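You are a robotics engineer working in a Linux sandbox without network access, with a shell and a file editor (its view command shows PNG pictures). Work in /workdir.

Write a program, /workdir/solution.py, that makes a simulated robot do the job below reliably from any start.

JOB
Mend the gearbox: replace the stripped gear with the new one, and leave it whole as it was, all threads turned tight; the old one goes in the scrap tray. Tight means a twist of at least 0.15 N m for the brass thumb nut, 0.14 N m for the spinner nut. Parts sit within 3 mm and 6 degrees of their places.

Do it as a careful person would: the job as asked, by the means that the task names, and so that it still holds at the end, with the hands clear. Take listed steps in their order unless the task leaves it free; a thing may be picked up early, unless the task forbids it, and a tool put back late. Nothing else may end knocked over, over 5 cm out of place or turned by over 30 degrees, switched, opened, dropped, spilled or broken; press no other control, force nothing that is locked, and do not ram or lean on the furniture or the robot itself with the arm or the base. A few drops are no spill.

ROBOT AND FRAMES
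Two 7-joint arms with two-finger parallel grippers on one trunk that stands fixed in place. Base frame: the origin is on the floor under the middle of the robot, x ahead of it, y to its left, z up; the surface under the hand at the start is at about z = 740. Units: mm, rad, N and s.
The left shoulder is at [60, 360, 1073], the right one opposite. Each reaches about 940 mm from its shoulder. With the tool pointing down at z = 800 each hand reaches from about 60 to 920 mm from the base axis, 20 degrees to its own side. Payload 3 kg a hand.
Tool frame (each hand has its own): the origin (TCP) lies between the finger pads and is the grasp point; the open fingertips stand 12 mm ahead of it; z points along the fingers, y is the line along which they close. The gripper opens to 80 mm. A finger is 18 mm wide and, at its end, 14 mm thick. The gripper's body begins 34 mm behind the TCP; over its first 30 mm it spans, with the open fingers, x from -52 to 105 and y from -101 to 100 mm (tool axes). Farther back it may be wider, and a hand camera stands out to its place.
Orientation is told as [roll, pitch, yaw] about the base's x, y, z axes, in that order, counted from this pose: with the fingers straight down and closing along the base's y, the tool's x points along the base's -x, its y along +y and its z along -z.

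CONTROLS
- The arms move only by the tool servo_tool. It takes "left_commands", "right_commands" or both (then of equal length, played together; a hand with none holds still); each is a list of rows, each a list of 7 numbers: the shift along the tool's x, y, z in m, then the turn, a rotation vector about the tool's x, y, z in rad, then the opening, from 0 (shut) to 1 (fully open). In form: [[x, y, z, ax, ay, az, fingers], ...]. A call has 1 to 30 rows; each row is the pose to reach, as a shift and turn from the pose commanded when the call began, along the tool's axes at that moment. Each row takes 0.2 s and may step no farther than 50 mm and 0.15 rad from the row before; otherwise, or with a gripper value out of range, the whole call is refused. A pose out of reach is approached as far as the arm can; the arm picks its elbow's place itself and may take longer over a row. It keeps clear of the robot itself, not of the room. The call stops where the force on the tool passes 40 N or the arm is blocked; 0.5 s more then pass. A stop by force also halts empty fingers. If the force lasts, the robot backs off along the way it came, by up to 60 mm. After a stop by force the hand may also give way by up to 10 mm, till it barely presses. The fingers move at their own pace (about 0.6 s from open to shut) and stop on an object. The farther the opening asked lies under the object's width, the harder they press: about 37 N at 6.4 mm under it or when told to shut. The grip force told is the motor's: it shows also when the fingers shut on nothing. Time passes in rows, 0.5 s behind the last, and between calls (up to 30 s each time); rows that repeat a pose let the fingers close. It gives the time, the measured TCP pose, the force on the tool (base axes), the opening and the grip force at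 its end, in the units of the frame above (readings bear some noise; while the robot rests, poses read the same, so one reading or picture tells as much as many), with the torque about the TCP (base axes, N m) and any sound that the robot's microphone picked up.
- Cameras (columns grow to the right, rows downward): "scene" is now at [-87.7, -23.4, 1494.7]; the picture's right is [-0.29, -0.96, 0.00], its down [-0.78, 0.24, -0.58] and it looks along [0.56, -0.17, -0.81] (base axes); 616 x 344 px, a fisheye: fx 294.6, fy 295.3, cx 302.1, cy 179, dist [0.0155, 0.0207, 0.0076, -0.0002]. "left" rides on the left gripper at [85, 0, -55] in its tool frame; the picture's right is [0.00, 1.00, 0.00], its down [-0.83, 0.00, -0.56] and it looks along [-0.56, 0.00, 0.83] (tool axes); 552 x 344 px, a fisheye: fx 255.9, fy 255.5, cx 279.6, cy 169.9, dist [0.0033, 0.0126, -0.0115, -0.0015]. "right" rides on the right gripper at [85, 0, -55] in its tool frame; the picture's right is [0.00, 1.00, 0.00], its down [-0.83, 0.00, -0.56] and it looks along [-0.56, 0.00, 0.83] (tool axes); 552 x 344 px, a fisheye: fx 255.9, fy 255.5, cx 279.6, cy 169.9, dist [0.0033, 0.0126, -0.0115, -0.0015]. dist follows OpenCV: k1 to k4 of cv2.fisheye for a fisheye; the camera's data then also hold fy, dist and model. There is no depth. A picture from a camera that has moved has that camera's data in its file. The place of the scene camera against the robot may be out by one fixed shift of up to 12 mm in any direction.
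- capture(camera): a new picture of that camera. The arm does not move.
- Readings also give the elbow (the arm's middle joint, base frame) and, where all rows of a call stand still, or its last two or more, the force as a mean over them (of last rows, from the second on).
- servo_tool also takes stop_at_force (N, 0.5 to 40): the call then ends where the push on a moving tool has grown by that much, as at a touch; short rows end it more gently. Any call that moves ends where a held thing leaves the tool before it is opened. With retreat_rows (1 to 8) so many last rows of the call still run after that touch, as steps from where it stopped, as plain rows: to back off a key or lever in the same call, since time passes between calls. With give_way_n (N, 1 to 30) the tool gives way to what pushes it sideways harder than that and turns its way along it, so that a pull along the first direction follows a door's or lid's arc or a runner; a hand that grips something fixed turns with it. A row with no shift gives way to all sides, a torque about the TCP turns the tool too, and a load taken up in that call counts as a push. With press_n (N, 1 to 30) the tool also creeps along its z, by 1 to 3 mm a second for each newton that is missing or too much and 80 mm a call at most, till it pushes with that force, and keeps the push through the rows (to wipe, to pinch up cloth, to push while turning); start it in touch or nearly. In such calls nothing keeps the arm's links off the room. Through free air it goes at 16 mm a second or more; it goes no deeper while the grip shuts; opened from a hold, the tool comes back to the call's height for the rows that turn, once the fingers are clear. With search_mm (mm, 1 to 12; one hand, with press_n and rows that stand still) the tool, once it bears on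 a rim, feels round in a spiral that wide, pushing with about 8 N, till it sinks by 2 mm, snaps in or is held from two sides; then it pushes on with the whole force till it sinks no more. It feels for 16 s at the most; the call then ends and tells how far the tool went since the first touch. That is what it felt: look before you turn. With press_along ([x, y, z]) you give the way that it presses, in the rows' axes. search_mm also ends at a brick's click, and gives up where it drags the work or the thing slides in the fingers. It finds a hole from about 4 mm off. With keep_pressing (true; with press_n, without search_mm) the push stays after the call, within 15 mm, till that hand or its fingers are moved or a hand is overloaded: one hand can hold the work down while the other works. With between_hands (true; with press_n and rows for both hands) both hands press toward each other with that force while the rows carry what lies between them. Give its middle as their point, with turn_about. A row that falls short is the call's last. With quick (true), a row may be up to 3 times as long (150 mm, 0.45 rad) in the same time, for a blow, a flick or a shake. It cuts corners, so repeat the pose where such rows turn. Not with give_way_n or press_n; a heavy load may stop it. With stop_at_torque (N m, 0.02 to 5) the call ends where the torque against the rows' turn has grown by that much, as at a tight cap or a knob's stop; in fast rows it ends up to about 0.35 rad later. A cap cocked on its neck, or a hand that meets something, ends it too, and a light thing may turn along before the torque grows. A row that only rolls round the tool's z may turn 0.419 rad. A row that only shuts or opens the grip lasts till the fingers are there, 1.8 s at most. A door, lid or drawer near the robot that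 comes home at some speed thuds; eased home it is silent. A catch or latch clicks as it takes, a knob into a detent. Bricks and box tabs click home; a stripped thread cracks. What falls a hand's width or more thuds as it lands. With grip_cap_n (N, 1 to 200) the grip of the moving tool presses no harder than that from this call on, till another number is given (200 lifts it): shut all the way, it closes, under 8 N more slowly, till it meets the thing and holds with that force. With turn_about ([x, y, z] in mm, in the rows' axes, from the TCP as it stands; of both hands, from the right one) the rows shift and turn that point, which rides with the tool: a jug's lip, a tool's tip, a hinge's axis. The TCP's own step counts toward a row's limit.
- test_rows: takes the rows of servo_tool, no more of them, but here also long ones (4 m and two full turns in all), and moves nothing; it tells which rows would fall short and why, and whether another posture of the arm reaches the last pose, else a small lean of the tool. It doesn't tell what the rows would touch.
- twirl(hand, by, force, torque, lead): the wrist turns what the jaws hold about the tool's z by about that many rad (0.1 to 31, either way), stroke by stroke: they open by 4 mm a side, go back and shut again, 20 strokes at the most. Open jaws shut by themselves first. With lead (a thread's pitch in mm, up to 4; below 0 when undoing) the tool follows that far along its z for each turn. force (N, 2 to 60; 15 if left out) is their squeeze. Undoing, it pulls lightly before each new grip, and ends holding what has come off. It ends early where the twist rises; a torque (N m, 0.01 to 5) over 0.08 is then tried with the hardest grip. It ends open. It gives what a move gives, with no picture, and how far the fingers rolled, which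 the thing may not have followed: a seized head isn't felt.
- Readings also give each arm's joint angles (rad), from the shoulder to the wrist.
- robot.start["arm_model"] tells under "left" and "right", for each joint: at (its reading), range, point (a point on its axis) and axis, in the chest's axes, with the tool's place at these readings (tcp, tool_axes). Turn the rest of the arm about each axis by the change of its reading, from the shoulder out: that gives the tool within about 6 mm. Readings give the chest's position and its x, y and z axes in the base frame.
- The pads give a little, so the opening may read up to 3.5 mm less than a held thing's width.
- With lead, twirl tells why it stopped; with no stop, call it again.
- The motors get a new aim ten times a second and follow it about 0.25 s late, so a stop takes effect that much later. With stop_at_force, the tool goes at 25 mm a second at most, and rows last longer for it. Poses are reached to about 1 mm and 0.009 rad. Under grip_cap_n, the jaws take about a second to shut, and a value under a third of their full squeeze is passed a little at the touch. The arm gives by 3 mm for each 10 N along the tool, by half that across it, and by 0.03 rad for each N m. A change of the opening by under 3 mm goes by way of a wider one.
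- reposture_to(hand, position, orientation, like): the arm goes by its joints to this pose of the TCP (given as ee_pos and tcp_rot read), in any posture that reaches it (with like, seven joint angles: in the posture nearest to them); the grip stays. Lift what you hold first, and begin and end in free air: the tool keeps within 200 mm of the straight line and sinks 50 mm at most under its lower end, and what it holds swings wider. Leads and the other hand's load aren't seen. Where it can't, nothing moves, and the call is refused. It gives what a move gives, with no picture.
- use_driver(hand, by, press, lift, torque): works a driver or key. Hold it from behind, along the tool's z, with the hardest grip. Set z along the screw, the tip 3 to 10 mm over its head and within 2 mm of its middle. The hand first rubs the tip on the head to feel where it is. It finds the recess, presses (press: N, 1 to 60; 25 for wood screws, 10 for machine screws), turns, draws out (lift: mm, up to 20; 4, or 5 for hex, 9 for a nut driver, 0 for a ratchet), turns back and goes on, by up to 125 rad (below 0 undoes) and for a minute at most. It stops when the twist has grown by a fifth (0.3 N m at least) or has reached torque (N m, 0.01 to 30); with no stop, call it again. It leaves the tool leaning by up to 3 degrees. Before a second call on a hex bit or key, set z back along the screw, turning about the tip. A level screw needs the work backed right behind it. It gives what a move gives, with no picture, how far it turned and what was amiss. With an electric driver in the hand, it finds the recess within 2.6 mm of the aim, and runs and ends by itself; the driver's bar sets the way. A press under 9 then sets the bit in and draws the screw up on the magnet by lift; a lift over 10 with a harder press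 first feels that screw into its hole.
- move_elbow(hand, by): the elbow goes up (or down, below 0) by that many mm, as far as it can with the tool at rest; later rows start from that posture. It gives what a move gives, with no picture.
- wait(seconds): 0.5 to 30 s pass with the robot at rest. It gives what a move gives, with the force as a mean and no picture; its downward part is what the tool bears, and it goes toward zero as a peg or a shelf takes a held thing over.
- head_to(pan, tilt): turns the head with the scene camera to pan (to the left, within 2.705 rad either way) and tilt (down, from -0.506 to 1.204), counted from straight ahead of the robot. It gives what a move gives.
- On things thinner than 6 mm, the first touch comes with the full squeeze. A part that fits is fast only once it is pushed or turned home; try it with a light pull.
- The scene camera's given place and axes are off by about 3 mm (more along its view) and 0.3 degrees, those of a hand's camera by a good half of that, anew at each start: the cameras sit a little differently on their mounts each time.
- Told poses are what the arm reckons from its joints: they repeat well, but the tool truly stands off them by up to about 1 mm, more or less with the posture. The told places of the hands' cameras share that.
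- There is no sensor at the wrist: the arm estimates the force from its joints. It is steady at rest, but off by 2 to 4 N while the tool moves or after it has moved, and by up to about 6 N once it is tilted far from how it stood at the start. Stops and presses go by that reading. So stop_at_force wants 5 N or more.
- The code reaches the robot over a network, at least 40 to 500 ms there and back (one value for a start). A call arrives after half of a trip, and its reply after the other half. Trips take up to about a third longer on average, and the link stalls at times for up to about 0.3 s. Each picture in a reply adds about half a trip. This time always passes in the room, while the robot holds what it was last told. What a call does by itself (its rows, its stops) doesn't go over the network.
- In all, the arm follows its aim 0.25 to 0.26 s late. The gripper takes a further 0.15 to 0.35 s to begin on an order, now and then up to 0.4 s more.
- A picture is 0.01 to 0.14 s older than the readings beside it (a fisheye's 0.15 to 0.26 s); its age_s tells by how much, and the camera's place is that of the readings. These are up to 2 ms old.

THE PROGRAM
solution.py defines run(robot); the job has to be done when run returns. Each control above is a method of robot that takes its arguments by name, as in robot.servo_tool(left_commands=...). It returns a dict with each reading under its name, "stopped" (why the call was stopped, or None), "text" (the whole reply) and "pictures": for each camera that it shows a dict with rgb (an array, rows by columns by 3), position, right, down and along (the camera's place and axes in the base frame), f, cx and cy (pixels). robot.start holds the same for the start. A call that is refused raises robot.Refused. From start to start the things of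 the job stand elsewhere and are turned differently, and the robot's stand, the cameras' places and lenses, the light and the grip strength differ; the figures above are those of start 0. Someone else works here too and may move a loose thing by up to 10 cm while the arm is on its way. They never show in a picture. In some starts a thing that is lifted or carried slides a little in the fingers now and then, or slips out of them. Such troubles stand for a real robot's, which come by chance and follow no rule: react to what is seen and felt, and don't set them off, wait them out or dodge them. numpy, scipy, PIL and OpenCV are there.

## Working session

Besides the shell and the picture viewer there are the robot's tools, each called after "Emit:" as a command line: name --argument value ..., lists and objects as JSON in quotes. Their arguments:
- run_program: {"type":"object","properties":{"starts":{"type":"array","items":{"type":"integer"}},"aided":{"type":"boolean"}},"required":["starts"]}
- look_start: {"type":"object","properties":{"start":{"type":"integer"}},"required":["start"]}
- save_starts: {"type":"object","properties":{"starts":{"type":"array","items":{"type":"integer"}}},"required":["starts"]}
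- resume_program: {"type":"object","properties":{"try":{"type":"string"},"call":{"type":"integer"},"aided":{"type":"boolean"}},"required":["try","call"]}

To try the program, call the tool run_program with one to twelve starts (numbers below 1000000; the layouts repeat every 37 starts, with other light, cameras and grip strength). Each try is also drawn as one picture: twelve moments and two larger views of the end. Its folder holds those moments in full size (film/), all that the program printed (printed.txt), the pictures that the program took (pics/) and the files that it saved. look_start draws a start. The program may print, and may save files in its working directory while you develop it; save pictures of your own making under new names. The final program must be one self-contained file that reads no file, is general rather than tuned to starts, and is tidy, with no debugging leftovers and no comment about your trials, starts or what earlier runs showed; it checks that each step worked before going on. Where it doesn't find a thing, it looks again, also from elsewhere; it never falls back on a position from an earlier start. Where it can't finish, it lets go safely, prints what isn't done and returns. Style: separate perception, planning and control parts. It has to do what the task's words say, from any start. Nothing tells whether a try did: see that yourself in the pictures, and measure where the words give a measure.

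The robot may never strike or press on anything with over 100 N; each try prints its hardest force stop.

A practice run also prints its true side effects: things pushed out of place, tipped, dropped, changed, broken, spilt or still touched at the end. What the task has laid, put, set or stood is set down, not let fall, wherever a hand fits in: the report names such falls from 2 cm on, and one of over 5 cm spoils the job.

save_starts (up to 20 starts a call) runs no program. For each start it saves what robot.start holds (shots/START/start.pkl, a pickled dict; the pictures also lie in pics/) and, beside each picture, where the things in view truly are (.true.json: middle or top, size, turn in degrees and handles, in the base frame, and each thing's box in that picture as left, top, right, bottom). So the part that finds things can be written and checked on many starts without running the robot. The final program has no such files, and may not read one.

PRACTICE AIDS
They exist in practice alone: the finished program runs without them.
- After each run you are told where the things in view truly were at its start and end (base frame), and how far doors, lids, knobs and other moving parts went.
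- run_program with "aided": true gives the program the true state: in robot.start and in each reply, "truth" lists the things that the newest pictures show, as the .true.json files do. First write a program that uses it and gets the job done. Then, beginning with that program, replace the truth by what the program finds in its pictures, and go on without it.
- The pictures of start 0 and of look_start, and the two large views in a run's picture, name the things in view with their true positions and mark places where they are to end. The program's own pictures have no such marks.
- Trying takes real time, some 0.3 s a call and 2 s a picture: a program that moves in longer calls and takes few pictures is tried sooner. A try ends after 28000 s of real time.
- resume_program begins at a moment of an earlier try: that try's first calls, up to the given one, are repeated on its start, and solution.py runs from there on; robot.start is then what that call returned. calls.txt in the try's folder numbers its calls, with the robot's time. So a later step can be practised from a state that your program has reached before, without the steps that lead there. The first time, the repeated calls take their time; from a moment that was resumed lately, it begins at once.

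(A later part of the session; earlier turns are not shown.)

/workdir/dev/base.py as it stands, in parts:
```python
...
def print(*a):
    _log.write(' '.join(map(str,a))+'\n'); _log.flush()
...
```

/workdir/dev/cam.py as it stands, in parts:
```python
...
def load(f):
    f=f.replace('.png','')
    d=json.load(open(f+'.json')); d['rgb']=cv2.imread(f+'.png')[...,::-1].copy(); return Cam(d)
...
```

```bash
cd /workdir; cat dev/p_plan.py dev/p_ctrl.py
```

```text
# ----------------------------------------------------------------------------------------
# Planning
# ----------------------------------------------------------------------------------------

TRAVEL_HEIGHT = SHAFT_TOP + NEW_GEAR.grip + 14
FINGER_ROOM = 14.0
ARM_LENGTH = 712.0
TILTS = np.radians([0, 10, -10, 15, -15, 20, -20, 25, -25, 30, -30, 36, -36])
BOARD_SLOTS = {SPINNER: (-102, 0), NUTS[0]: (-104, 60), NUTS[1]: (-104, -60),
               PROPELLER: (-44, 0), GUARD: (17, 22)}


@dataclass(frozen=True)
class Arm:
    """What an arm can reach. Its side is 1 for the left one and -1 for the right one."""
    side: int
    shoulder: tuple

    def azimuth(self, xy):
        return float(np.arctan2(xy[1] - self.shoulder[1], xy[0] - self.shoulder[0]))

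    def yaw_range(self, xy, outward=3.2):
        """The yaws at a place that keep the last joint off its limits."""
        return sorted(self.azimuth(xy) + self.side * np.array([-outward, 1.5]))

    def easy_yaw(self, thing):
        """The yaw that suits the wrist for looking at the thing or gripping it."""
        facing = self.azimuth(thing.pos)
        middle = np.mean(self.yaw_range(thing.pos))
        return facing if thing.kind.round or not thing.kind.width else middle + wrap(thing.yaw - middle, np.pi)

    def reaches(self, pose):
        along = pose.axes[:, 2]
        back = pose.pos - 207 * along - self.shoulder
        low, high = self.yaw_range(pose.pos)
        return (low <= pose.yaw <= high
                and np.hypot(back @ along, np.linalg.norm(np.cross(back, along)) - 88) < ARM_LENGTH)

    def lookout(self, forward=0.0, outward=0.0):
        """A high pose from which the camera overlooks the bench."""
        return Pose(np.add(self.shoulder, (570 + forward, self.side * (outward - 140), 55)))

    def rest(self):
        """A pose out of the other arm's way."""
        return self.lookout(-160, 260)


@dataclass(frozen=True)
class Hold:
    """A way to hold a part. To centre it, the hand grips it twice, crosswise."""
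    arm: Arm
    pitch: float = 0.0
    centred: bool = False

    @property
    def sweep(self):
        return -self.arm.side * QUARTER * self.centred

    def serves_as(self, other):
        return replace(self, centred=self.centred and other.centred) == other


@lru_cache
def hand_points(opening):
    """Points on the surface of the hand, in the tool frame."""
    clouds = []
    for ranges in finger_boxes(opening) + BODY_BOXES:
        points = box(*(np.linspace(low, high, int(abs(high - low) / 8) + 2) for low, high in ranges))
        clouds.append(points[((points == points.min(axis=0)) | (points == points.max(axis=0))).any(axis=1)])
    return np.vstack(clouds)


class Terrain:
    """The heights of all that stands on the bench; the leaflets lean back from their foot."""

    def __init__(self, things, leaflets):
        depth = np.maximum.accumulate(leaflets, axis=1).cumsum(axis=1) * BENCH.cell
        self.heights = TABLE + np.minimum(LEAFLET_SLOPE * depth, LEAFLET_HEIGHT)
        for piece in pieces_of(things):
            top = fill_hull(BENCH.blank(), BENCH.cells(piece)) * piece[:, 2].max()
            self.heights = np.maximum(self.heights, top)
        self.padded = maximum_filter(self.heights, 3)

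    def settled(self, thing):
        """The thing at the height of what lies under it."""
        foot = thing.pos + 0.7 * (thing.pieces[0] - thing.pos)
        support = self.heights[fill_hull(BENCH.blank(), BENCH.cells(foot)) > 0].max(initial=TABLE)
        return replace(thing, pos=at(thing.pos, support))

    def lowest(self, pose, opening, margin=0.0):
        """The lowest TCP height at which the hand, so placed and turned, is still clear."""
        points = hand_points(opening) @ pose.axes.T
        places = [pose.pos + at(margin * heading(k * QUARTER), 0) for k in range(4 if margin else 1)]
        return max((BENCH.read(self.padded, place + points) - points[:, 2]).max() for place in places)


def grip_pose(thing, yaw, pitch=0.0):
    return Pose(thing.pos + at(thing.kind.offset * heading(yaw), thing.kind.grip), yaw, pitch)


def plan_grip(hold, thing, terrain):
    """The pose with the most room for gripping or setting down the thing in this way, or None."""
    easy = hold.arm.easy_yaw(thing)
    turns = np.radians(range(-180, 181, 10 if thing.kind.round else 180))
    poses = [grip_pose(thing, easy + turn, hold.pitch) for turn in sorted(turns, key=abs)]
    poses = [pose for pose in poses if hold.arm.reaches(pose) and hold.arm.reaches(pose.turned(hold.sweep))]
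    for margin, pose in product((12, 6, 0), poses):
        lowest = 1 + max(terrain.lowest(pose.turned(share * hold.sweep), thing.kind.width + FINGER_ROOM, margin)
                         for share in (np.linspace(0, 1, 7) if hold.sweep else (0,)))
        if lowest < pose.pos[2] + 4:
            return pose.at_height(max(pose.pos[2], lowest))
    return None


def plan_slot(part, board, terrain):
    """The part as it will lie on the parts board, which has its free end towards the robot."""
    board = replace(board, yaw=wrap(board.yaw, np.pi))
    return terrain.settled(Thing(part, board.point(*BOARD_SLOTS[part]), board.yaw + QUARTER))


def plan_tray_place(hold, tray, terrain):
    """The stripped gear as it will stand in the tray when held in this way, or None."""
    for along, across in product((0, -26, 26), (0, -13, 13)):
        gear = Thing(OLD_GEAR, tray.point(along, across, up=4))
        if plan_grip(hold, gear, terrain):
            return gear
    return None


def in_tray(thing, tray):
    along, across, _ = np.abs(spun(thing.pos - tray.pos, -tray.yaw))
    return along < 48 and across < 33


def free_room(mat, terrain):
    """How far it is from each place on the bench to anything but bare mat."""
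    bare = (mat & (terrain.heights <= TABLE)).astype(np.uint8)
    return cv2.distanceTransform(bare, cv2.DIST_L2, 5) * BENCH.cell


def plan_free_place(part, holds, near, mat, terrain):
    """The part as it will stand on the bare mat at a place that suits all the holds."""
    places, room = BENCH.points(TABLE)[::5, ::5], free_room(mat, terrain)[::5, ::5] - part.radius
    costs = np.linalg.norm(places - at(near, TABLE), axis=-1) - 6 * np.minimum(room, 35)
    for place in places[room > 12][costs[room > 12].argsort()]:
        thing = Thing(part, place, QUARTER)
        if all(distance(place, hold.arm.shoulder) < ARM_LENGTH + 50 and plan_grip(hold, thing, terrain)
               for hold in holds):
            return thing
    raise Trouble(f"there is no free place for the {part.name}")


def plan_look(arm, pose, terrain):
    """The nearest upright pose that the arm reaches and that is clear of the terrain."""
    pose = replace(pose, pitch=0.0)
    for _ in range(60):
        pose = replace(pose, yaw=float(np.clip(pose.yaw, *arm.yaw_range(pose.pos))))
        raised = pose.at_height(max(pose.pos[2], terrain.lowest(pose, FULL_OPENING, 12) + 15))
        if arm.reaches(raised):
            return raised
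        pose = pose.shifted(at(-10 * heading(arm.azimuth(pose.pos)), 0))
    return arm.lookout()


def viewpoints(arm, thing, yaw, terrain):
    """Poses to look for the thing from, each with how far from its last place to search."""
    above = Pose(at(thing.pos, TRAVEL_HEIGHT), yaw)
    yield plan_look(arm, above, terrain), 130
    yield plan_look(arm, above.turned(arm.side * (QUARTER if arm.side * yaw < -0.8 else -QUARTER)), terrain), 130
    for k in range(4):
        around = above.shifted(at(140 * heading(k * QUARTER), 50))
        yield plan_look(arm, replace(around, yaw=arm.azimuth(around.pos)), terrain), 300
    yield arm.lookout(), 600


# ----------------------------------------------------------------------------------------
# Control
# ----------------------------------------------------------------------------------------

MAX_ROWS = 30
PRESS = 1.5     # the arm gives by 0.3 mm a newton, so aiming this far too low presses with 5 N


class Hand:
    """One arm with its gripper and camera. It keeps the commanded pose and the last readings."""

    def __init__(self, robot, name):
        self.robot, self.name = robot, name
        shoulder = np.add(robot.start["chest position"], robot.start["arm_model"][name]["point"][0])
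        self.arm = Arm(1 if name == "left" else -1, tuple(shoulder))
        self.read(robot.start)
        self.aim = Pose(self.pos, wrap(self.rot[2]))
        self.opening = min(self.width, FULL_OPENING)
        self.camera = self.load = None

    def read(self, reply):
        self.pos = np.array(reply[self.name + "_ee_pos"], float)
        self.rot = np.array(reply[self.name + "_tcp_rot"], float)
        self.width = reply[self.name + "_gripper_width"]
        self.stopped = reply["stopped"]

    def adopt_reading(self):
        self.aim = Pose(self.pos, self.aim.yaw + wrap(self.rot[2] - self.aim.yaw), self.aim.pitch)

    def look(self):
        picture = self.robot.capture(camera=self.name)["pictures"][self.name]
        self.camera = self.camera or Camera(picture, self.width)
        hiding = [self.aim.carry(box(*ranges)) for ranges in finger_boxes(self.width)]
        if self.load:
            hiding += self.load.under(self.aim).pieces
        return self.camera.view(picture, hiding)

    def play(self, steps, **options):
        """Run one call through the steps, each a pose and an opening."""
        start, rows, turn = self.aim, [], np.zeros(3)
        for pose, opening in steps:
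            nearest = Rotation.from_matrix(start.axes.T @ pose.axes).as_rotvec()
            angle = max(np.linalg.norm(nearest), 1e-9)
            turn = min((nearest * (1 + 2 * np.pi * k / angle) for k in (0, -1, 1)),
                       key=lambda option: np.linalg.norm(option - turn))
            shift = start.axes.T @ (pose.pos - start.pos) / 1000
            rows.append([float(v) for v in (*shift, *turn, opening / FULL_OPENING)])
        self.read(self.robot.servo_tool(**{self.name + "_commands": rows}, **options))
        end, self.opening = steps[-1]
        self.aim = end
        if self.stopped:
            line = end.pos - start.pos
            share = (self.pos - start.pos) @ line / max(line @ line, 1e-9)
            self.aim = start.towards(end, float(np.clip(share, 0, 1)))
        if np.linalg.norm(self.pos - self.aim.pos) > 8 or abs(wrap(self.rot[2] - self.aim.yaw)) > 0.05:
            self.stopped = self.stopped or "it fell short"
            self.adopt_reading()
        if self.load:
            self.check_load()

    def check_load(self):
        stopped = self.stopped
        if stopped and "force" not in stopped:
            self.read(self.robot.wait(seconds=1))
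            self.stopped = stopped
        if self.width < self.load.kind.width - 6 or self.width < 3:
            name, self.load = self.load.kind.name, None
            raise Slipped(f"the {name} slipped out of the fingers")

    @staticmethod
    def line(start, end, step=40.0):
        """Poses along a straight move, each within one row's reach of the one before."""
        length = np.linalg.norm(end.pos - start.pos)
        rolls_only = length < 6 and start.pitch == end.pitch == 0
        turn = abs(end.yaw - start.yaw) + abs(end.pitch - start.pitch)
        count = max(1, int(np.ceil(max(length / step, turn / (0.41 if rolls_only else 0.14)))))
        return [start.towards(end, (i + 1) / count) for i in range(count)]

    def try_move(self, pose, opening=None, step=40.0, **options):
        """Go straight to the pose; tells whether the move ran to its end."""
        opening = self.opening if opening is None else opening
        poses = self.line(self.aim, pose, step)
        for first in range(0, len(poses), MAX_ROWS):
            self.play([(p, opening) for p in poses[first:first + MAX_ROWS]], **options)
            if self.stopped:
                return False
        return True

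    def move(self, pose, opening=None, step=40.0):
        if not self.try_move(pose, opening, step):
            raise Trouble(f"the {self.name} hand was stopped: {self.stopped}")

    def rise(self, z=TRAVEL_HEIGHT, step=30.0):
        if self.aim.pos[2] < z - 1:
            self.move(self.aim.at_height(z), step=step)

    def travel(self, pose, opening=None):
        """Go to the pose over the top of all that stands on the bench."""
        goal = pose.at_height(max(pose.pos[2], TRAVEL_HEIGHT))
        if distance(self.aim.pos, pose.pos) > 1 or (self.aim.yaw, self.aim.pitch) != (pose.yaw, pose.pitch):
            self.rise()
            if self.aim.pitch or pose.pitch:
                nearer = min(self.aim.pos, goal.pos, key=lambda place: distance(place, self.arm.shoulder))
                nearer = nearer - at(self.slack(nearer) * heading(self.arm.azimuth(nearer)), 0)
                self.move(replace(self.aim, pos=nearer), opening)
                self.move(replace(goal, pos=nearer))
            self.move(goal, opening)
        if np.linalg.norm(self.aim.pos - pose.pos) > 0.01 or opening not in (None, self.opening):
            self.move(pose, opening, step=30)

    def slack(self, place):
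        """How much nearer the shoulder the hand has to be to turn freely while it is tilted."""
        return max(0.0, distance(place, self.arm.shoulder) - ARM_LENGTH)

    def feel_down(self, z, slow_from=None):
        """Sink towards the height z; tells whether something was met on the way.

        The force estimate is noisy, so a stop counts only if a second push gains nothing.
        """
        if slow_from is not None and self.aim.pos[2] > slow_from:
            self.try_move(self.aim.at_height(slow_from), step=5, stop_at_force=9)
        for _ in range(8):
            if self.try_move(self.aim.at_height(z), step=2.5, stop_at_force=6):
                if self.pos[2] < z + 1.2:
                    return False
                break
            stop = self.pos[2]
            self.move(self.aim.at_height(stop - PRESS - 0.3))
            if self.pos[2] > stop - 0.7:
                break
        self.move(self.aim.at_height(self.pos[2]))
        return True

    def spans(self, part):
        return part.width - 3.5 < self.width < part.width + 1.5

    def grip(self, part, pose=None):
        """Shut on the part; given a pose close by, open a little and go there first."""
        self.load, steps = None, []
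        if pose:
            steps = [(p, part.width + 9) for p in [self.aim, *self.line(self.aim, pose), pose]]
        self.play(steps + [(pose or self.aim, 0.0)])
        if not self.spans(part):
            self.play([(self.aim, 0.0)] * 3)
        if self.stopped or not self.spans(part):
            self.release(part)
            raise Missed(f"the fingers did not close on the {part.name}")

    def release(self, part):
        self.load = None
        self.play([(self.aim, part.width + FINGER_ROOM)])

    def twirl(self, part, torque):
        """Turn the nut on a little; tells whether the twist rose to the torque."""
        self.read(self.robot.twirl(hand=self.name, by=2, force=60, torque=torque, lead=part.pitch))
        self.adopt_reading()
        self.opening = self.width
        return "rose to the torque" in (self.stopped or "")
```

```bash
cd /workdir; cat dev/p_job.py; cat dev/p_dbg.py dev/tp.py dev/truth.py dev/short.py
```

```text
# ----------------------------------------------------------------------------------------
# The job
# ----------------------------------------------------------------------------------------

ATTEMPTS = 8
STRIP_ORDER = (SPINNER, PROPELLER, *NUTS, GUARD)
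BUILD_ORDER = (NEW_GEAR, GUARD, *NUTS, PROPELLER, SPINNER)
NUDGES = [np.zeros(2)] + [size * heading(k * QUARTER + size) for size in (0.9, 1.8) for k in range(4)]


class Bench:
    """What is known of the bench, and the looking that keeps it up to date."""

    def __init__(self, hands):
        self.hands = hands
        self.things = {}
        self.mat = self.leaflets = BENCH.blank() > 0

    def terrain(self, without=None):
        return Terrain([thing for kind, thing in self.things.items() if kind is not without], self.leaflets)

    def use(self, arm):
        """The hand of this arm, with the other one out of its way."""
        for hand in self.hands:
            if hand.arm != arm:
                hand.travel(hand.arm.rest())
        return next(hand for hand in self.hands if hand.arm == arm)

    def survey(self):
        """Find the gearbox, the tray, the new gear and the parts board from high up."""
        views, found = [], {}
        for shift in ((0, 0), (-130, 0), (30, 130), (-60, 260)):
            for hand in self.hands:
                hand.travel(hand.arm.lookout(*shift), FULL_OPENING)
                views.append(hand.look())
            for kind in (TRAY, GUARD, NEW_GEAR, BOARD):
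                guess = Thing(kind, np.array([700, 0, GUARD.seat if kind is GUARD else TABLE], float))
                likeness, thing = max((view.find(guess, 750, found.values()) for view in views),
                                      key=lambda match: match[0]) if kind not in found else (0, None)
                if likeness > GOOD_LIKENESS:
                    found[kind] = thing
            if len(found) == 4:
                break
        for kind in (TRAY, GUARD, NEW_GEAR):
            if kind not in found:
                raise Trouble(f"the {kind.name} is nowhere to be seen")
        guard = found.pop(GUARD)
        self.things = {**found, STAND: Thing(STAND, at(guard.pos, TABLE), guard.yaw)}
        self.mat = find_mat(views)
        self.leaflets = find_leaflets(views, self.mat, self.things.values())

    def measure_gearbox(self, hand):
        """Place the gearbox by its guard, seen slantwise from where the propeller does not hide it."""
        stand = self.things[STAND]
        facing = wrap(stand.yaw + QUARTER, np.pi)
        for back, height in ((115, 950), (90, 935), (140, 990)):
            hand.travel(Pose(at(stand.pos[:2] - back * heading(facing), height), facing), FULL_OPENING)
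            likeness, guard = hand.look().find(Thing(GUARD, at(stand.pos, GUARD.seat), stand.yaw), 25)
            if likeness > GOOD_LIKENESS:
                self.things[STAND] = Thing(STAND, at(guard.pos, TABLE), facing + wrap(guard.yaw - facing - QUARTER, np.pi) + QUARTER)
                return
        raise Trouble("the gearbox cannot be made out from close by")

    def spot(self, view, kind, reach):
        """Look for the thing in the view and note its place; tells whether it was there."""
        last = self.things[kind]
        others = [thing for other, thing in self.things.items() if other is not kind
                  and (other.width or other is STAND or (other, kind) == (TRAY, GUARD))]
        likeness, thing = view.find(last, reach, others)
        if likeness < GOOD_LIKENESS:
            return False
        if kind.width:
            if distance(thing.pos, last.pos) > 8:
                for support in {BOARD, TRAY} & self.things.keys():
                    self.spot(view, support, 130)
            settled = self.terrain(without=kind).settled(thing)
            if settled.pos[2] != thing.pos[2]:
                likeness, thing = view.find(settled, 30, others)
        self.things[kind] = view.centred_on_holes(thing) if kind.holes else thing
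        return True

    def locate(self, hand, kind, yaw=None):
        """Find the thing where it was last known or around there."""
        last = self.things[kind]
        yaw = hand.arm.easy_yaw(last) if yaw is None else yaw
        for pose, reach in viewpoints(hand.arm, last, yaw, self.terrain(without=kind)):
            hand.travel(pose, None if hand.load else FULL_OPENING)
            if self.spot(hand.look(), kind, reach):
                return self.things[kind]
        raise Trouble(f"the {kind.name} is nowhere to be seen")

    def free_place(self, hand, holds):
        """A place on the mat for what the hand holds, checked by a look from above."""
        part, terrain = hand.load.kind, self.terrain()
        for _ in range(4):
            thing = plan_free_place(part, holds, hand.pos, self.mat, terrain)
            hand.travel(plan_look(hand.arm, Pose(at(thing.pos, TRAVEL_HEIGHT), hand.arm.easy_yaw(thing)), terrain))
            view = hand.look()
            self.mat = self.mat & (find_mat([view]) | ~view.on_bench(view.seen))
            if BENCH.read(free_room(self.mat, terrain), thing.pos[None])[0] > part.radius + 6:
                return thing
        raise Trouble(f"there is no free place for the {part.name}")


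class Gearbox:
    """Where the parts sit in the gearbox, and how a hand gets them off and on."""

    def __init__(self, hand, stand):
        self.hand, self.yaw, self.shaft = hand, stand.yaw, stand.pos[:2]
        self.studs = {}
        self.mounted = {*STRIP_ORDER, OLD_GEAR}

    def seat(self, part):
        """The pose that grips the part where it sits."""
        yaw, xy = self.yaw, self.shaft
        if part in NUTS:
            xy = self.studs.get(part, xy + STUD_OFFSET * heading(yaw + np.pi * NUTS.index(part)))
        elif part is GUARD and len(self.studs) == 2:
            span = self.studs[NUTS[0]] - self.studs[NUTS[1]]
            yaw, xy = np.arctan2(span[1], span[0]), np.mean([xy, *self.studs.values()], axis=0)
        thing = Thing(part, at(xy, part.seat), yaw)
        return grip_pose(thing, self.hand.arm.easy_yaw(thing))

    def stroke(self, part, xy):
        """The yaws between which the wrist works a nut, and how far the nut travels meanwhile."""
        low, high = self.hand.arm.yaw_range(xy, outward=3.0)
        return low, high, part.pitch * (high - low) / (2 * np.pi)

    def close_on(self, part, pose):
        hand = self.hand
        hand.travel(pose.at_height(max(pose.pos[2], part.seat + part.height) + 28), part.width + FINGER_ROOM)
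        if hand.feel_down(pose.pos[2], slow_from=pose.pos[2] + 3) and hand.pos[2] > pose.pos[2] + 3:
            raise Missed(f"something is in the way of the {part.name}")
        hand.grip(part)

    def detach(self, part):
        """Take the part off; it ends in the fingers, clear of the shaft."""
        hand, pose = self.hand, self.seat(part)
        if part.pitch:
            self.unscrew(part, pose)
        else:
            self.close_on(part, pose)
            hand.load = Load(part, hand.pos[2] - part.seat)
            hand.move(hand.aim.over(hand.pos).at_height(SHAFT_TOP + hand.load.rise + 6), step=6)
        self.mounted.discard(part)

    def unscrew(self, part, pose):
        """Undo the nut stroke by stroke, until it follows a light pull."""
        hand, z = self.hand, pose.pos[2]
        low, high, lead = self.stroke(part, pose.pos)
        self.close_on(part, replace(pose, yaw=low + QUARTER))
        hand.grip(part, Pose(at(hand.pos, z), low))
        hand.move(hand.aim.over(hand.pos))
        centres = []
        for _ in range(int(part.thread / lead) + 10):
            centres.append(hand.pos[:2])
            start = hand.pos[2]
            end = Pose(at(np.mean(centres[-4:], axis=0), start + lead), high)
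            hand.play([(p, 0.0) for p in [*hand.line(hand.aim, end), end.shifted(3 * UP)]])
            if hand.pos[2] > start + lead + 1.8:
                break
            centres.append(hand.pos[:2])
            z += hand.pos[2] - start
            hand.grip(part, Pose(at(end.pos, z), low))
        else:
            hand.release(part)
            raise Trouble(f"the {part.name} does not come off")
        if len(centres) > 6 and part is SPINNER:
            self.shaft = np.mean(centres, axis=0)
        elif len(centres) > 6:
            self.studs[part] = np.mean(centres, axis=0)
        hand.load = Load(part, part.grip - 1)
        hand.rise(z + 20, step=8)

    def attach(self, part):
        """Put the part in the fingers onto its place and see that it is home."""
        pose = self.seat(part).at_height(part.seat + self.hand.load.rise)
        if part.pitch:
            self.start_thread(part, pose)
            self.screw_home(part)
        else:
            self.slide_on(part, pose)
            self.press_home(part)

    def slide_on(self, part, pose):
        """Lower the part over the shaft, jiggling it wherever it catches."""
        hand, home = self.hand, pose.pos[2]
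        entry = SHAFT_TOP + hand.load.rise
        hand.travel(pose.at_height(entry + 10))
        jiggles = 0
        for attempt, nudge in enumerate(NUDGES[1:] + NUDGES):
            hand.feel_down(home - 4)
            height = hand.pos[2] - home
            jiggles += height < 11
            if height < 1.5 or jiggles > 4:
                hand.release(part)
                self.mounted.add(part)
                return
            if height < 11:
                turn = (0.07 if part.round else 0.012) * (-1) ** attempt * (1 + attempt // 2 % 2)
                pressed = hand.aim.shifted(-2.5 * UP)
                hand.play([(p, 0.0) for p in (pressed, pressed.turned(turn / 2), pressed.turned(turn),
                                              pressed.turned(turn), pressed.turned(turn * part.round))])
                hand.move(hand.aim.at_height(hand.pos[2] + 1))
            else:
                hand.move(hand.aim.shifted(2 * UP))
                hand.move(hand.aim.over(pose.pos[:2] + nudge))
        hand.move(hand.aim.over(pose.pos).at_height(entry + 10), step=6)
        raise Misfit(f"the {part.name} does not go over the shaft")

    def press_home(self, part):
        """Press lightly on the part's top, which also tells how high it sits."""
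        hand = self.hand
        touch = part.seat + part.height + FINGERTIP
        hand.move(hand.aim.at_height(touch + 14), step=15)
        hand.move(hand.aim, opening=10)
        if not hand.feel_down(touch - 5) or abs(hand.pos[2] - touch) > 2.5:
            raise Misfit(f"the {part.name} does not sit on its seat")

    def start_thread(self, part, pose):
        """Set the nut on its thread and turn it until it withstands a light pull."""
        hand, mouth = self.hand, pose.pos[2] + part.thread
        low, high, lead = self.stroke(part, pose.pos)
        hand.travel(replace(pose, yaw=high).at_height(mouth + 20))
        for nudge in NUDGES[:5]:
            hand.move(Pose(at(pose.pos[:2] + nudge, hand.aim.pos[2]), high))
            hand.feel_down(mouth - 4)
            hand.move(hand.aim.shifted(-PRESS * UP))
            hand.move(replace(hand.aim, yaw=low).shifted(-lead * UP))
            turned = hand.pos[2]
            hand.move(hand.aim.at_height(turned + 3))
            if hand.pos[2] < turned + 1.5:
                self.mounted.add(part)
                return
        hand.rise(mouth + 20, step=8)
        raise Misfit(f"the {part.name} does not take the thread")

    def screw_home(self, part):
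        """Turn until the pads slip on the nut, then have the wrist confirm the twist."""
        hand, seat = self.hand, self.seat(part)
        low, high, lead = self.stroke(part, seat.pos)
        left, stalls = part.thread - lead, 0
        for _ in range(int(part.thread / lead) + 8):
            hand.grip(part, replace(seat, yaw=high).shifted(max(left, 0) * UP))
            start = hand.pos[2]
            # Aimed a little high, the hand sinks only while the thread draws it down.
            hand.move(replace(seat, yaw=low).at_height(start + 0.6))
            stalls = stalls + 1 if hand.pos[2] > start else 0
            left -= 0 if stalls else lead
            if stalls >= 2:
                hand.grip(part, replace(seat, yaw=(low + high) / 2).shifted(max(left, 0) * UP))
                if hand.twirl(part, part.torque + 0.03):
                    break
        else:
            hand.release(part)
            raise Trouble(f"the {part.name} does not get tight")
        hand.release(part)
        if left > part.thread / 2:
            raise Misfit(f"the {part.name} jams on its thread")


class Job:
    """The steps of the repair. Each can be begun anew from wherever its part has got to."""

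    def __init__(self, robot):
        self.hands = [Hand(robot, "left"), Hand(robot, "right")]
        self.bench = Bench(self.hands)
        self.worker = self.gearbox = None
        self.steps = ([(f"take off the {part.name}", self.strip, part) for part in STRIP_ORDER]
                      + [("put the stripped gear in the scrap tray", self.scrap, OLD_GEAR)]
                      + [(f"fit the {part.name}", self.fit, part) for part in BUILD_ORDER]
                      + [("see that the stripped gear is still in the scrap tray", self.scrap, OLD_GEAR)])

    def mend(self):
        self.bench.survey()
        stand = self.bench.things[STAND]
        self.hands.sort(key=lambda hand: distance(hand.arm.shoulder, stand.pos))
        self.worker = self.bench.use(self.hands[0].arm)
        self.bench.measure_gearbox(self.worker)
        self.gearbox = Gearbox(self.worker, self.bench.things[STAND])
        while self.steps:
            self.persist(*self.steps[0][1:])
            self.steps.pop(0)

    def persist(self, step, part):
        """Run the step until it has worked."""
        for _ in range(ATTEMPTS):
            try:
                for hand in self.hands:
                    if hand.load:
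                        self.put_away(hand)
                return step(part)
            except (Slipped, Missed, Misfit) as trouble:
                print(f"{trouble}; trying again")
                self.note_mishap(part, trouble)
        raise Trouble(f"the {part.name} gave trouble {ATTEMPTS} times")

    def note_mishap(self, part, trouble):
        """A part that was let go over its seat is sought there first, else on the bench below."""
        hand = min(self.hands, key=lambda hand: hand.pos[2])
        was_mounted = part in self.gearbox.mounted
        if isinstance(trouble, Slipped) and distance(hand.pos, self.gearbox.seat(part).pos) < 10:
            self.gearbox.mounted.add(part)
        elif isinstance(trouble, Slipped) or (isinstance(trouble, Missed) and was_mounted):
            self.gearbox.mounted.discard(part)
            self.bench.things[part] = Thing(part, at(hand.pos, TABLE), hand.aim.yaw)

    def strip(self, part):
        if part in self.gearbox.mounted:
            self.bench.use(self.worker.arm)
            self.gearbox.detach(part)
            self.put_away(self.worker)
        else:
            self.bench.locate(self.nearest_hand(part), part)

    def fit(self, part):
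        self.take(part, [Hold(self.worker.arm, centred=part.round)])
        self.gearbox.attach(part)

    def scrap(self, part):
        bench = self.bench
        if part not in self.gearbox.mounted and self.is_scrapped(part):
            return
        terrain = bench.terrain(without=part)
        wanted = [hold for hold in self.holds() if plan_tray_place(hold, bench.things[TRAY], terrain)]
        if not wanted:
            raise Trouble("neither hand reaches into the scrap tray")
        hold = self.take(part, wanted)
        hand = bench.use(hold.arm)
        gear = plan_tray_place(hold, bench.locate(hand, TRAY), bench.terrain())
        if not gear:
            raise Misfit("the scrap tray has been moved out of this hand's reach")
        self.set_down(hand, hold, gear)
        if not self.is_scrapped(part):
            raise Misfit("the stripped gear stands outside the scrap tray")

    def is_scrapped(self, part):
        hand = self.nearest_hand(part)
        gear = self.bench.locate(hand, part)
        return in_tray(gear, self.bench.locate(hand, TRAY))

    def holds(self):
        return [Hold(hand.arm, pitch) for pitch in TILTS for hand in self.hands]

    def nearest_hand(self, part):
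        """The hand to look for the part with: the working one, unless the part is beyond it."""
        place = self.bench.things[part].pos
        if distance(place, self.worker.arm.shoulder) < ARM_LENGTH + 100:
            return self.bench.use(self.worker.arm)
        return self.bench.use(min((hand.arm for hand in self.hands), key=lambda arm: distance(place, arm.shoulder)))

    def take(self, part, wanted):
        """Get the part into one of the wanted holds, if need be by way of a place on the mat."""
        for _ in range(3):
            if part in self.gearbox.mounted:
                hold, hand = Hold(self.worker.arm, centred=part.round), self.bench.use(self.worker.arm)
                self.gearbox.detach(part)
            else:
                thing = self.bench.locate(self.nearest_hand(part), part)
                terrain = self.bench.terrain(without=part)
                hold = next((hold for hold in wanted + self.holds() if plan_grip(hold, thing, terrain)), None)
                if hold is None:
                    raise Trouble(f"neither hand can get at the {part.name}")
                hand = self.bench.use(hold.arm)
                self.pick_up(hand, hold, thing, terrain)
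            for other in wanted:
                if hold.serves_as(other):
                    return other
            hold = replace(hold, centred=False)
            self.set_down(hand, hold, self.bench.free_place(hand, [hold, wanted[0]]))
        raise Trouble(f"the {part.name} cannot be got into the hand that needs it")

    def pick_up(self, hand, hold, thing, terrain):
        part, pose = thing.kind, plan_grip(hold, thing, terrain)
        opening = part.width + FINGER_ROOM
        if not hold.pitch:
            closer = pose.shifted(at((20 - part.offset) * heading(pose.yaw), 100))
            hand.travel(plan_look(hand.arm, closer, terrain), FULL_OPENING)
            if not self.bench.spot(hand.look(), part, 130) or distance(self.bench.things[part].pos, thing.pos) > 8:
                raise Missed(f"the {part.name} has been moved")
            thing = self.bench.things[part]
            pose = plan_grip(hold, thing, terrain) or pose
        above = pose.at_height(max(pose.pos[2], thing.pos[2] + part.height + FINGERTIP) + 22)
        if not hold.pitch and abs(hand.aim.yaw - pose.yaw) < 0.2 and distance(hand.pos, pose.pos) < 30:
            hand.move(hand.aim.over(pose.pos), opening)
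            hand.move(above, step=30)
        else:
            hand.travel(above, opening)
        if hand.feel_down(pose.pos[2], slow_from=pose.pos[2] + 3):
            if hand.pos[2] > pose.pos[2] + 3:
                raise Missed(f"something is in the way of the {part.name}")
            hand.move(hand.aim.shifted(0.8 * UP))
        hand.grip(part)
        if hold.centred:
            hand.grip(part, hand.aim.turned(hold.sweep))
        hand.load = Load(part, hand.pos[2] - thing.pos[2])
        del self.bench.things[part]
        hand.rise(hand.aim.pos[2] + 25, step=12)

    def set_down(self, hand, hold, thing):
        """Lower what the hand holds until it rests, and let go."""
        part, pose = thing.kind, plan_grip(hold, thing, self.bench.terrain())
        if pose is None:
            raise Misfit(f"the hand has no room to set the {part.name} down")
        rest = thing.pos[2] + hand.load.rise
        hand.travel(pose.at_height(rest + 45))
        if not hand.feel_down(rest - 20, slow_from=rest + 12) or hand.pos[2] > rest + 11:
            raise Misfit(f"the {part.name} does not come to rest as it should")
        hand.release(part)
        self.bench.things[part] = thing
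        hand.rise(rest + 45, step=20)

    def put_away(self, hand):
        """Lay what the hand holds on the parts board, or else on the mat."""
        bench, part, hold = self.bench, hand.load.kind, Hold(hand.arm, hand.aim.pitch)
        if part in BOARD_SLOTS and BOARD in bench.things:
            slot = plan_slot(part, bench.things[BOARD], bench.terrain())
            above = grip_pose(slot, hand.arm.easy_yaw(slot)).at_height(TRAVEL_HEIGHT)
            hand.travel(plan_look(hand.arm, above, bench.terrain()))
            if not bench.spot(hand.look(), BOARD, 130):
                bench.locate(hand, BOARD)
            terrain = bench.terrain()
            slot = plan_slot(part, bench.things[BOARD], terrain)
            if slot.pos[2] < TABLE + 20 and plan_grip(hold, slot, terrain):
                return self.set_down(hand, hold, slot)
        self.set_down(hand, hold, bench.free_place(hand, [hold]))

    def withdraw(self):
        """Set down whatever is still held and take the hands away."""
        for hand in self.hands:
            try:
                if hand.load:
                    self.put_away(hand)
            except Trouble as trouble:
                print(trouble)
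                if hand.load and hand.feel_down(TABLE):
                    hand.release(hand.load.kind)
            if not hand.load and hand.opening == 0:
                hand.play([(hand.aim, min(hand.width + FINGER_ROOM, FULL_OPENING))])
            hand.travel(hand.arm.rest())


def run(robot):
    job = Job(robot)
    for stage in (job.mend, job.withdraw):
        try:
            stage()
        except (Trouble, robot.Refused) as trouble:
            print(f"Stopped: {trouble}.")
    if job.steps:
        print("Not done: " + "; ".join(name for name, _, _ in job.steps) + ".")
    else:
        print("The gearbox is mended and the stripped gear is in the scrap tray.")


import json as _json
np.set_printoptions(precision=2, suppress=True, linewidth=220)
_log = open('log.txt', 'w'); _meta = open('meta.jsonl', 'w'); _last = {}
def LOG(*a):
    _log.write('%7.1f ' % _last.get('time', 0) + ' '.join(map(str, a)) + '\n'); _log.flush()
def TRUTH(name):
    return [t for t in _last.get('truth', []) if name in t['name'] and 'centre' in t]
class Spy:
    def __init__(s, r):
        s._r = r; s.start = r.start; s.Refused = r.Refused; _last.update(r.start); s.n = 0
    def __getattr__(s, name):
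        f = getattr(s._r, name)
        def call(**k):
            import sys
            o = f(**k); s.n += 1
            fr = sys._getframe(1); names = []
            while fr and len(names) < 9:
                names.append(fr.f_code.co_name); fr = fr.f_back
            names = [n for n in names if n not in ('play', 'try_move', 'run', '_run')]
            if 'time' in o: _last.update({a: b for a, b in o.items() if a != 'truth'})
            if 'truth' in o: _last['truth'] = o['truth']
            h = k.get('hand') or k.get('camera') or ('right' if 'right_commands' in k else 'left')
            if name == 'capture':
                _meta.write(_json.dumps({'n': s.n, 'camera': h, 'by': names, **{a: b for a, b in _last.items() if a.endswith(('ee_pos', 'tcp_rot', 'width')) or a in ('truth', 'time')}}) + '\n'); _meta.flush()
                LOG('#%d' % s.n, 'capture', h, '<'.join(names[:4])); return o
            if name in ('test_rows', 'head_to'):
                LOG('#%d' % s.n, name, o.get('text', '')[:200].replace('\n', '|')); return o
            p = np.array(o[h + '_ee_pos']); near = ''
            if o[h + '_gripper_force'] > 3:
                for t in o.get('truth', []):
                    if 'centre' in t and np.linalg.norm(np.array(t['centre']) - p) < 45 and 'board' not in t['name'] and 'tray' not in t['name']:
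                        near += ' {%s %s y%.0f t%s}' % (t['name'].replace('slow flyer ', '').replace('brass thumb ', '')[:8], np.round(np.array(t['centre']) - p, 1), t['yaw'], t['tilt'])
            ex = {a: b for a, b in o.items() if not a.startswith(('left', 'right', 'chest', 'head', 'text', 'truth', 'pictures', 'time')) and b}
            if 'stopped' in ex: ex['stopped'] = ex['stopped'][:90]
            LOG('#%d' % s.n, '<'.join(names[:3]), h[0], p, o[h + '_tcp_rot'], 'F', o[h + '_wrist_force'], 'Tz', o[h + '_ft_torque'][2], 'w', o[h + '_gripper_width'], 'g%.0f' % o[h + '_gripper_force'],
                'j3 %.1f j7 %.1f' % (o[h + '_joint angles'][2], o[h + '_joint angles'][6]), near, ex or '')
            return o
        return call
_run = run
def run(robot):
    try:
        _run(Spy(robot))
    except Exception:
        import traceback; LOG(traceback.format_exc()); print(traceback.format_exc()[-600:])
import sys,json,glob,pickle,time; sys.path.insert(0,'/workdir/dev')
exec(open('/workdir/dev/p_head.py').read()+open('/workdir/dev/p_perc.py').read()+open('/workdir/dev/p_plan.py').read())
from truth import *
np.set_printoptions(precision=2,suppress=True,linewidth=200)
def pic(f):
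    f=f.replace('.png',''); d=json.load(open(f+'.json')); d={k:(np.array(v) if isinstance(v,list) else v) for k,v in d.items()}; d['rgb']=cv2.imread(f+'.png')[...,::-1].copy(); return d
def hiding(p,w,extra=()):
    A=np.array([p['right'],p['down'],p['along']]); R=A.T@CAMERA_AXES; tcp=p['position']-R@CAMERA_PLACE
    return [tcp+box(*b)@R.T for b in finger_boxes(w)]+list(extra)
PAL=np.array([[90,110,60],[200,60,0],[220,220,220],[80,150,200],[0,220,255],[0,0,220]],np.uint8)
def show(v,things=()):
    a=v.picture['rgb'][...,::-1].copy(); b=PAL[v.colours]; b[~v.seen]//=3
    for t in things:
        for p in t.pieces:
            h=cv2.convexHull(v.pixels(p).astype(np.float32)); cv2.polylines(a,[np.round(h*16).astype(np.int32)],True,(0,255,0),1,cv2.LINE_AA,4)
    return np.hstack([a,b])
def run_pics(d):
    F=[f for f in sorted(glob.glob(d+'/pics/*.png'),key=lambda f:int(f.split('/')[-1].split('_')[0])) if '/000' not in f]; M=[json.loads(l) for l in open(d+'/meta.jsonl')]
    return list(zip(F,M))
import json,glob,numpy as np
def truth(i):
    T={}
    for f in sorted(glob.glob(f'/workdir/shots/{i}/pics/*.true.json')):
        d=json.load(open(f)); d=d if isinstance(d,list) else d.get('things',d)
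        for t in d:
            if 'centre' in t: T[(t['name'],tuple(t['centre']))]=t
    return list(T.values())
def named(T,n): return [t for t in T if n in t['name']]
import sys,re
# short.py log from to : compact view of a log
f=sys.argv[1]; a=float(sys.argv[2]); b=float(sys.argv[3]); pat=sys.argv[4] if len(sys.argv)>4 else ''
for l in open(f):
    try: t=float(l.split()[0])
    except Exception: print(l.rstrip()[:200]); continue
    if a<=t<=b and re.search(pat,l):
        l=re.sub(r' +',' ',l.strip()); l=re.sub(r'\[(-?0\.\d+), (-?0\.\d+), (-?\d\.\d+)\] F',r'y\3 F',l); l=re.sub(r' Tz \S+','',l); l=re.sub(r'j3 \S+ j7 \S+','',l); l=re.sub(r"\{'stopped': 'stopped in row \d+ \(\w+ hand\): (.{0,30}).*",r'STOP \1',l)
        l=re.sub(r'(\.\d\d)\d+',r'\1',l); l=l.replace('<<module>','').replace('<mend','')
        print(l[:200])
```

```bash
cd /workdir; cat > dev/build.sh <<'E'
#!/bin/sh
cd /workdir
cat dev/p_head.py dev/p_perc.py dev/p_plan.py dev/p_ctrl.py dev/p_job.py > /tmp/final.py
if [ "$1" = dbg ]; then cat /tmp/final.py dev/p_dbg.py > solution.py; else cp /tmp/final.py solution.py; fi
python3 -m py_compile solution.py && python3 -m pyflakes solution.py 2>/dev/null
wc -l solution.py
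E
chmod +x dev/build.sh; cp solution.py dev_old/solution_aided.py; dev/build.sh dbg; python3 - <<'E'
import pickle
s=pickle.load(open('/workdir/shots/0/start.pkl','rb'))
for k,v in s.items():
    if k=='pictures': print(k,{a:list(b.keys()) for a,b in v.items()})
    else: print(k,str(v)[:600])
E
cat /tmp/t1.py; cat /tmp/t3.py
```

```text
1292 solution.py
stopped None
text time: 0.0
left_ee_pos: [607.8, 286.1, 1078.6]
left_tcp_rot: [0.0, 0.0, -0.002]
left_wrist_force: [0.0, 0.0, 0.0]
left_ft_torque: [0.0, 0.0, 0.0]
left_gripper_width: 79.9
left_gripper_force: 0.1
left_joint angles: [0.059, 0.009, 0.075, 2.037, 0.0, 1.096, 0.134]
left_elbow: [145.0, 349.0, 1388.0]
right_ee_pos: [597.3, -166.7, 1160.2]
right_tcp_rot: [0.0, 0.0, 0.0]
right_wrist_force: [0.0, 0.0, 0.0]
right_ft_torque: [0.0, 0.0, 0.0]
right_gripper_width: 79.9
right_gripper_force: 0.0
right_joint angles: [0.267, 0.026, 0.08, 1.806, -0.002, 1.309, 0.347]
right_elbow: [145.9, -329.9, 1387.1]
chest pos
time 0.0
left_ee_pos [607.8, 286.1, 1078.6]
left_tcp_rot [0.0, 0.0, -0.002]
left_wrist_force [0.0, 0.0, 0.0]
left_ft_torque [0.0, 0.0, 0.0]
left_gripper_width 79.9
left_gripper_force 0.1
left_joint angles [0.059, 0.009, 0.075, 2.037, 0.0, 1.096, 0.134]
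left_elbow [145.0, 349.0, 1388.0]
right_ee_pos [597.3, -166.7, 1160.2]
right_tcp_rot [0.0, 0.0, 0.0]
right_wrist_force [0.0, 0.0, 0.0]
right_ft_torque [0.0, 0.0, 0.0]
right_gripper_width 79.9
right_gripper_force 0.0
right_joint angles [0.267, 0.026, 0.08, 1.806, -0.002, 1.309, 0.347]
right_elbow [145.9, -329.9, 1387.1]
chest position [-0.1, 0.0, 1073.0]
chest axes [[1.0, -0.0002, 0.0], [0.0002, 1.0, 0.0], [0.0, 0.0, 1.0]]
head pan, tilt [-0.298, 0.949]
pictures {'scene': ['position', 'right', 'down', 'along', 'f', 'cx', 'cy', 'fy', 'dist', 'model', 'age_s', 'rgb'], 'right': ['position', 'right', 'down', 'along', 'f', 'cx', 'cy', 'fy', 'dist', 'model', 'age_s', 'rgb'], 'left': ['position', 'right', 'down', 'along', 'f', 'cx', 'cy', 'fy', 'dist', 'model', 'age_s', 'rgb']}
arm_model {'left': {'at': [0.05882, 0.0096, 0.0754, 2.03645, -0.00052, 1.09607, 0.13369], 'range': [[-2.86234, 2.86234], [-1.72788, 1.72788], [-2.86234, 2.86234], [0.10472, 3.03687], [-2.86234, 2.86234], [-0.57596, 3.12414], [-3.64774, 2.07694]], 'point': [[60.0, 360.0, 0.0], [60.0, 360.0, 0.0], [63.0, 359.8, 316.0], [144.8, 348.8, 315.2], [520.6, 298.0, 212.9], [520.6, 298.0, 212.9], [607.7, 286.2, 105.8]], 'axis': [[0.0, 0.0, -1.0], [0.0587, 0.9983, 0.0], [-0.0096, 0.0006, -1.0], [0.1338, 0.991, -0.0007], [-0.8811, 0.1193, 0.4576], [0.134, 0.991, -0.0003], [0.0005, 0.0002, 1.0]], 'slides': [False, Fal
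exec(open('/workdir/dev/tp.py').read())
from multiprocessing import Pool
cv2.setNumThreads(1)
def f(i):
    T=truth(i); R=[]
    for h in('left','right'):
        p=pic(f'shots/{i}/pics/000_{h}'); e=mount_error(p,80); m=mat_colour(p); v=View(p,e,m,hiding(p,80)); th=[]
        for k,n,z in((TRAY,'scrap',740),(GUARD,'guard',822),(NEW_GEAR,'new gear',740),(BOARD,'drive parts',740)):
            s,t=v.find(Thing(k,np.array([720,100,z],float)),600,th[:1]); th.append(t); tt=named(T,n)
            if not tt and k is BOARD: tt=[{'centre':np.array(named(T,'guard')[0]['centre'])+[-20,265,0],'yaw':-90}]
            R.append((n,h,i,s,*(t.pos[:2]-tt[0]['centre'][:2] if tt else (np.nan,)*2),np.degrees(wrap(t.yaw-np.radians(tt[0]['yaw'])-(k is BOARD)*QUARTER,np.pi)) if tt and not k.round else 0))
    return R
R=sum(Pool(8).map(f,range(27)),[])
for n in('scrap','guard','new gear','drive parts'):
    for h in('left','right'):
        A=np.array([r[2:] for r in R if r[:2]==(n,h)]); print(n,h,'score',np.sort(A[:,1])[[0,1,2,13,-1]],'mean',np.nanmedian(A[:,2:],0),'max',np.nanmax(np.abs(A[:,2:]),0),[tuple(a.round(2).tolist()) for a in A if np.hypot(a[2],a[3])>9])
exec(open('/workdir/dev/tp.py').read())
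ims=[]
for i in range(27):
    V=[]
    for h in('left','right'):
        p=pic(f'shots/{i}/pics/000_{h}'); V.append(View(p,np.zeros(3),mat_colour(p),hiding(p,80)))
    P=[v.paper() for v in V]; M=V[0].bare_mat()|V[1].bare_mat()
    im=np.dstack([V[0].flatten(V[0].picture['rgb'][...,k],BENCH,TABLE) for k in (2,1,0)]).astype(np.uint8)
    for m,c in((M,(0,255,0)),(P[0],(0,0,255)),(P[1],(255,0,255))): cv2.drawContours(im,cv2.findContours(m.astype(np.uint8),cv2.RETR_LIST,1)[0],-1,c,1)
    im=np.ascontiguousarray(im[110:,200:].transpose(1,0,2)[::-1,::-1]); im=cv2.resize(im,None,fx=.77,fy=.77,interpolation=cv2.INTER_AREA); cv2.putText(im,str(i),(4,14),0,0.5,(0,255,255),1); ims.append(im)
while len(ims)%6: ims.append(ims[0]*0)
cv2.imwrite('v/a.png',np.vstack([np.hstack(ims[i:i+6]) for i in range(0,len(ims),6)]))
```

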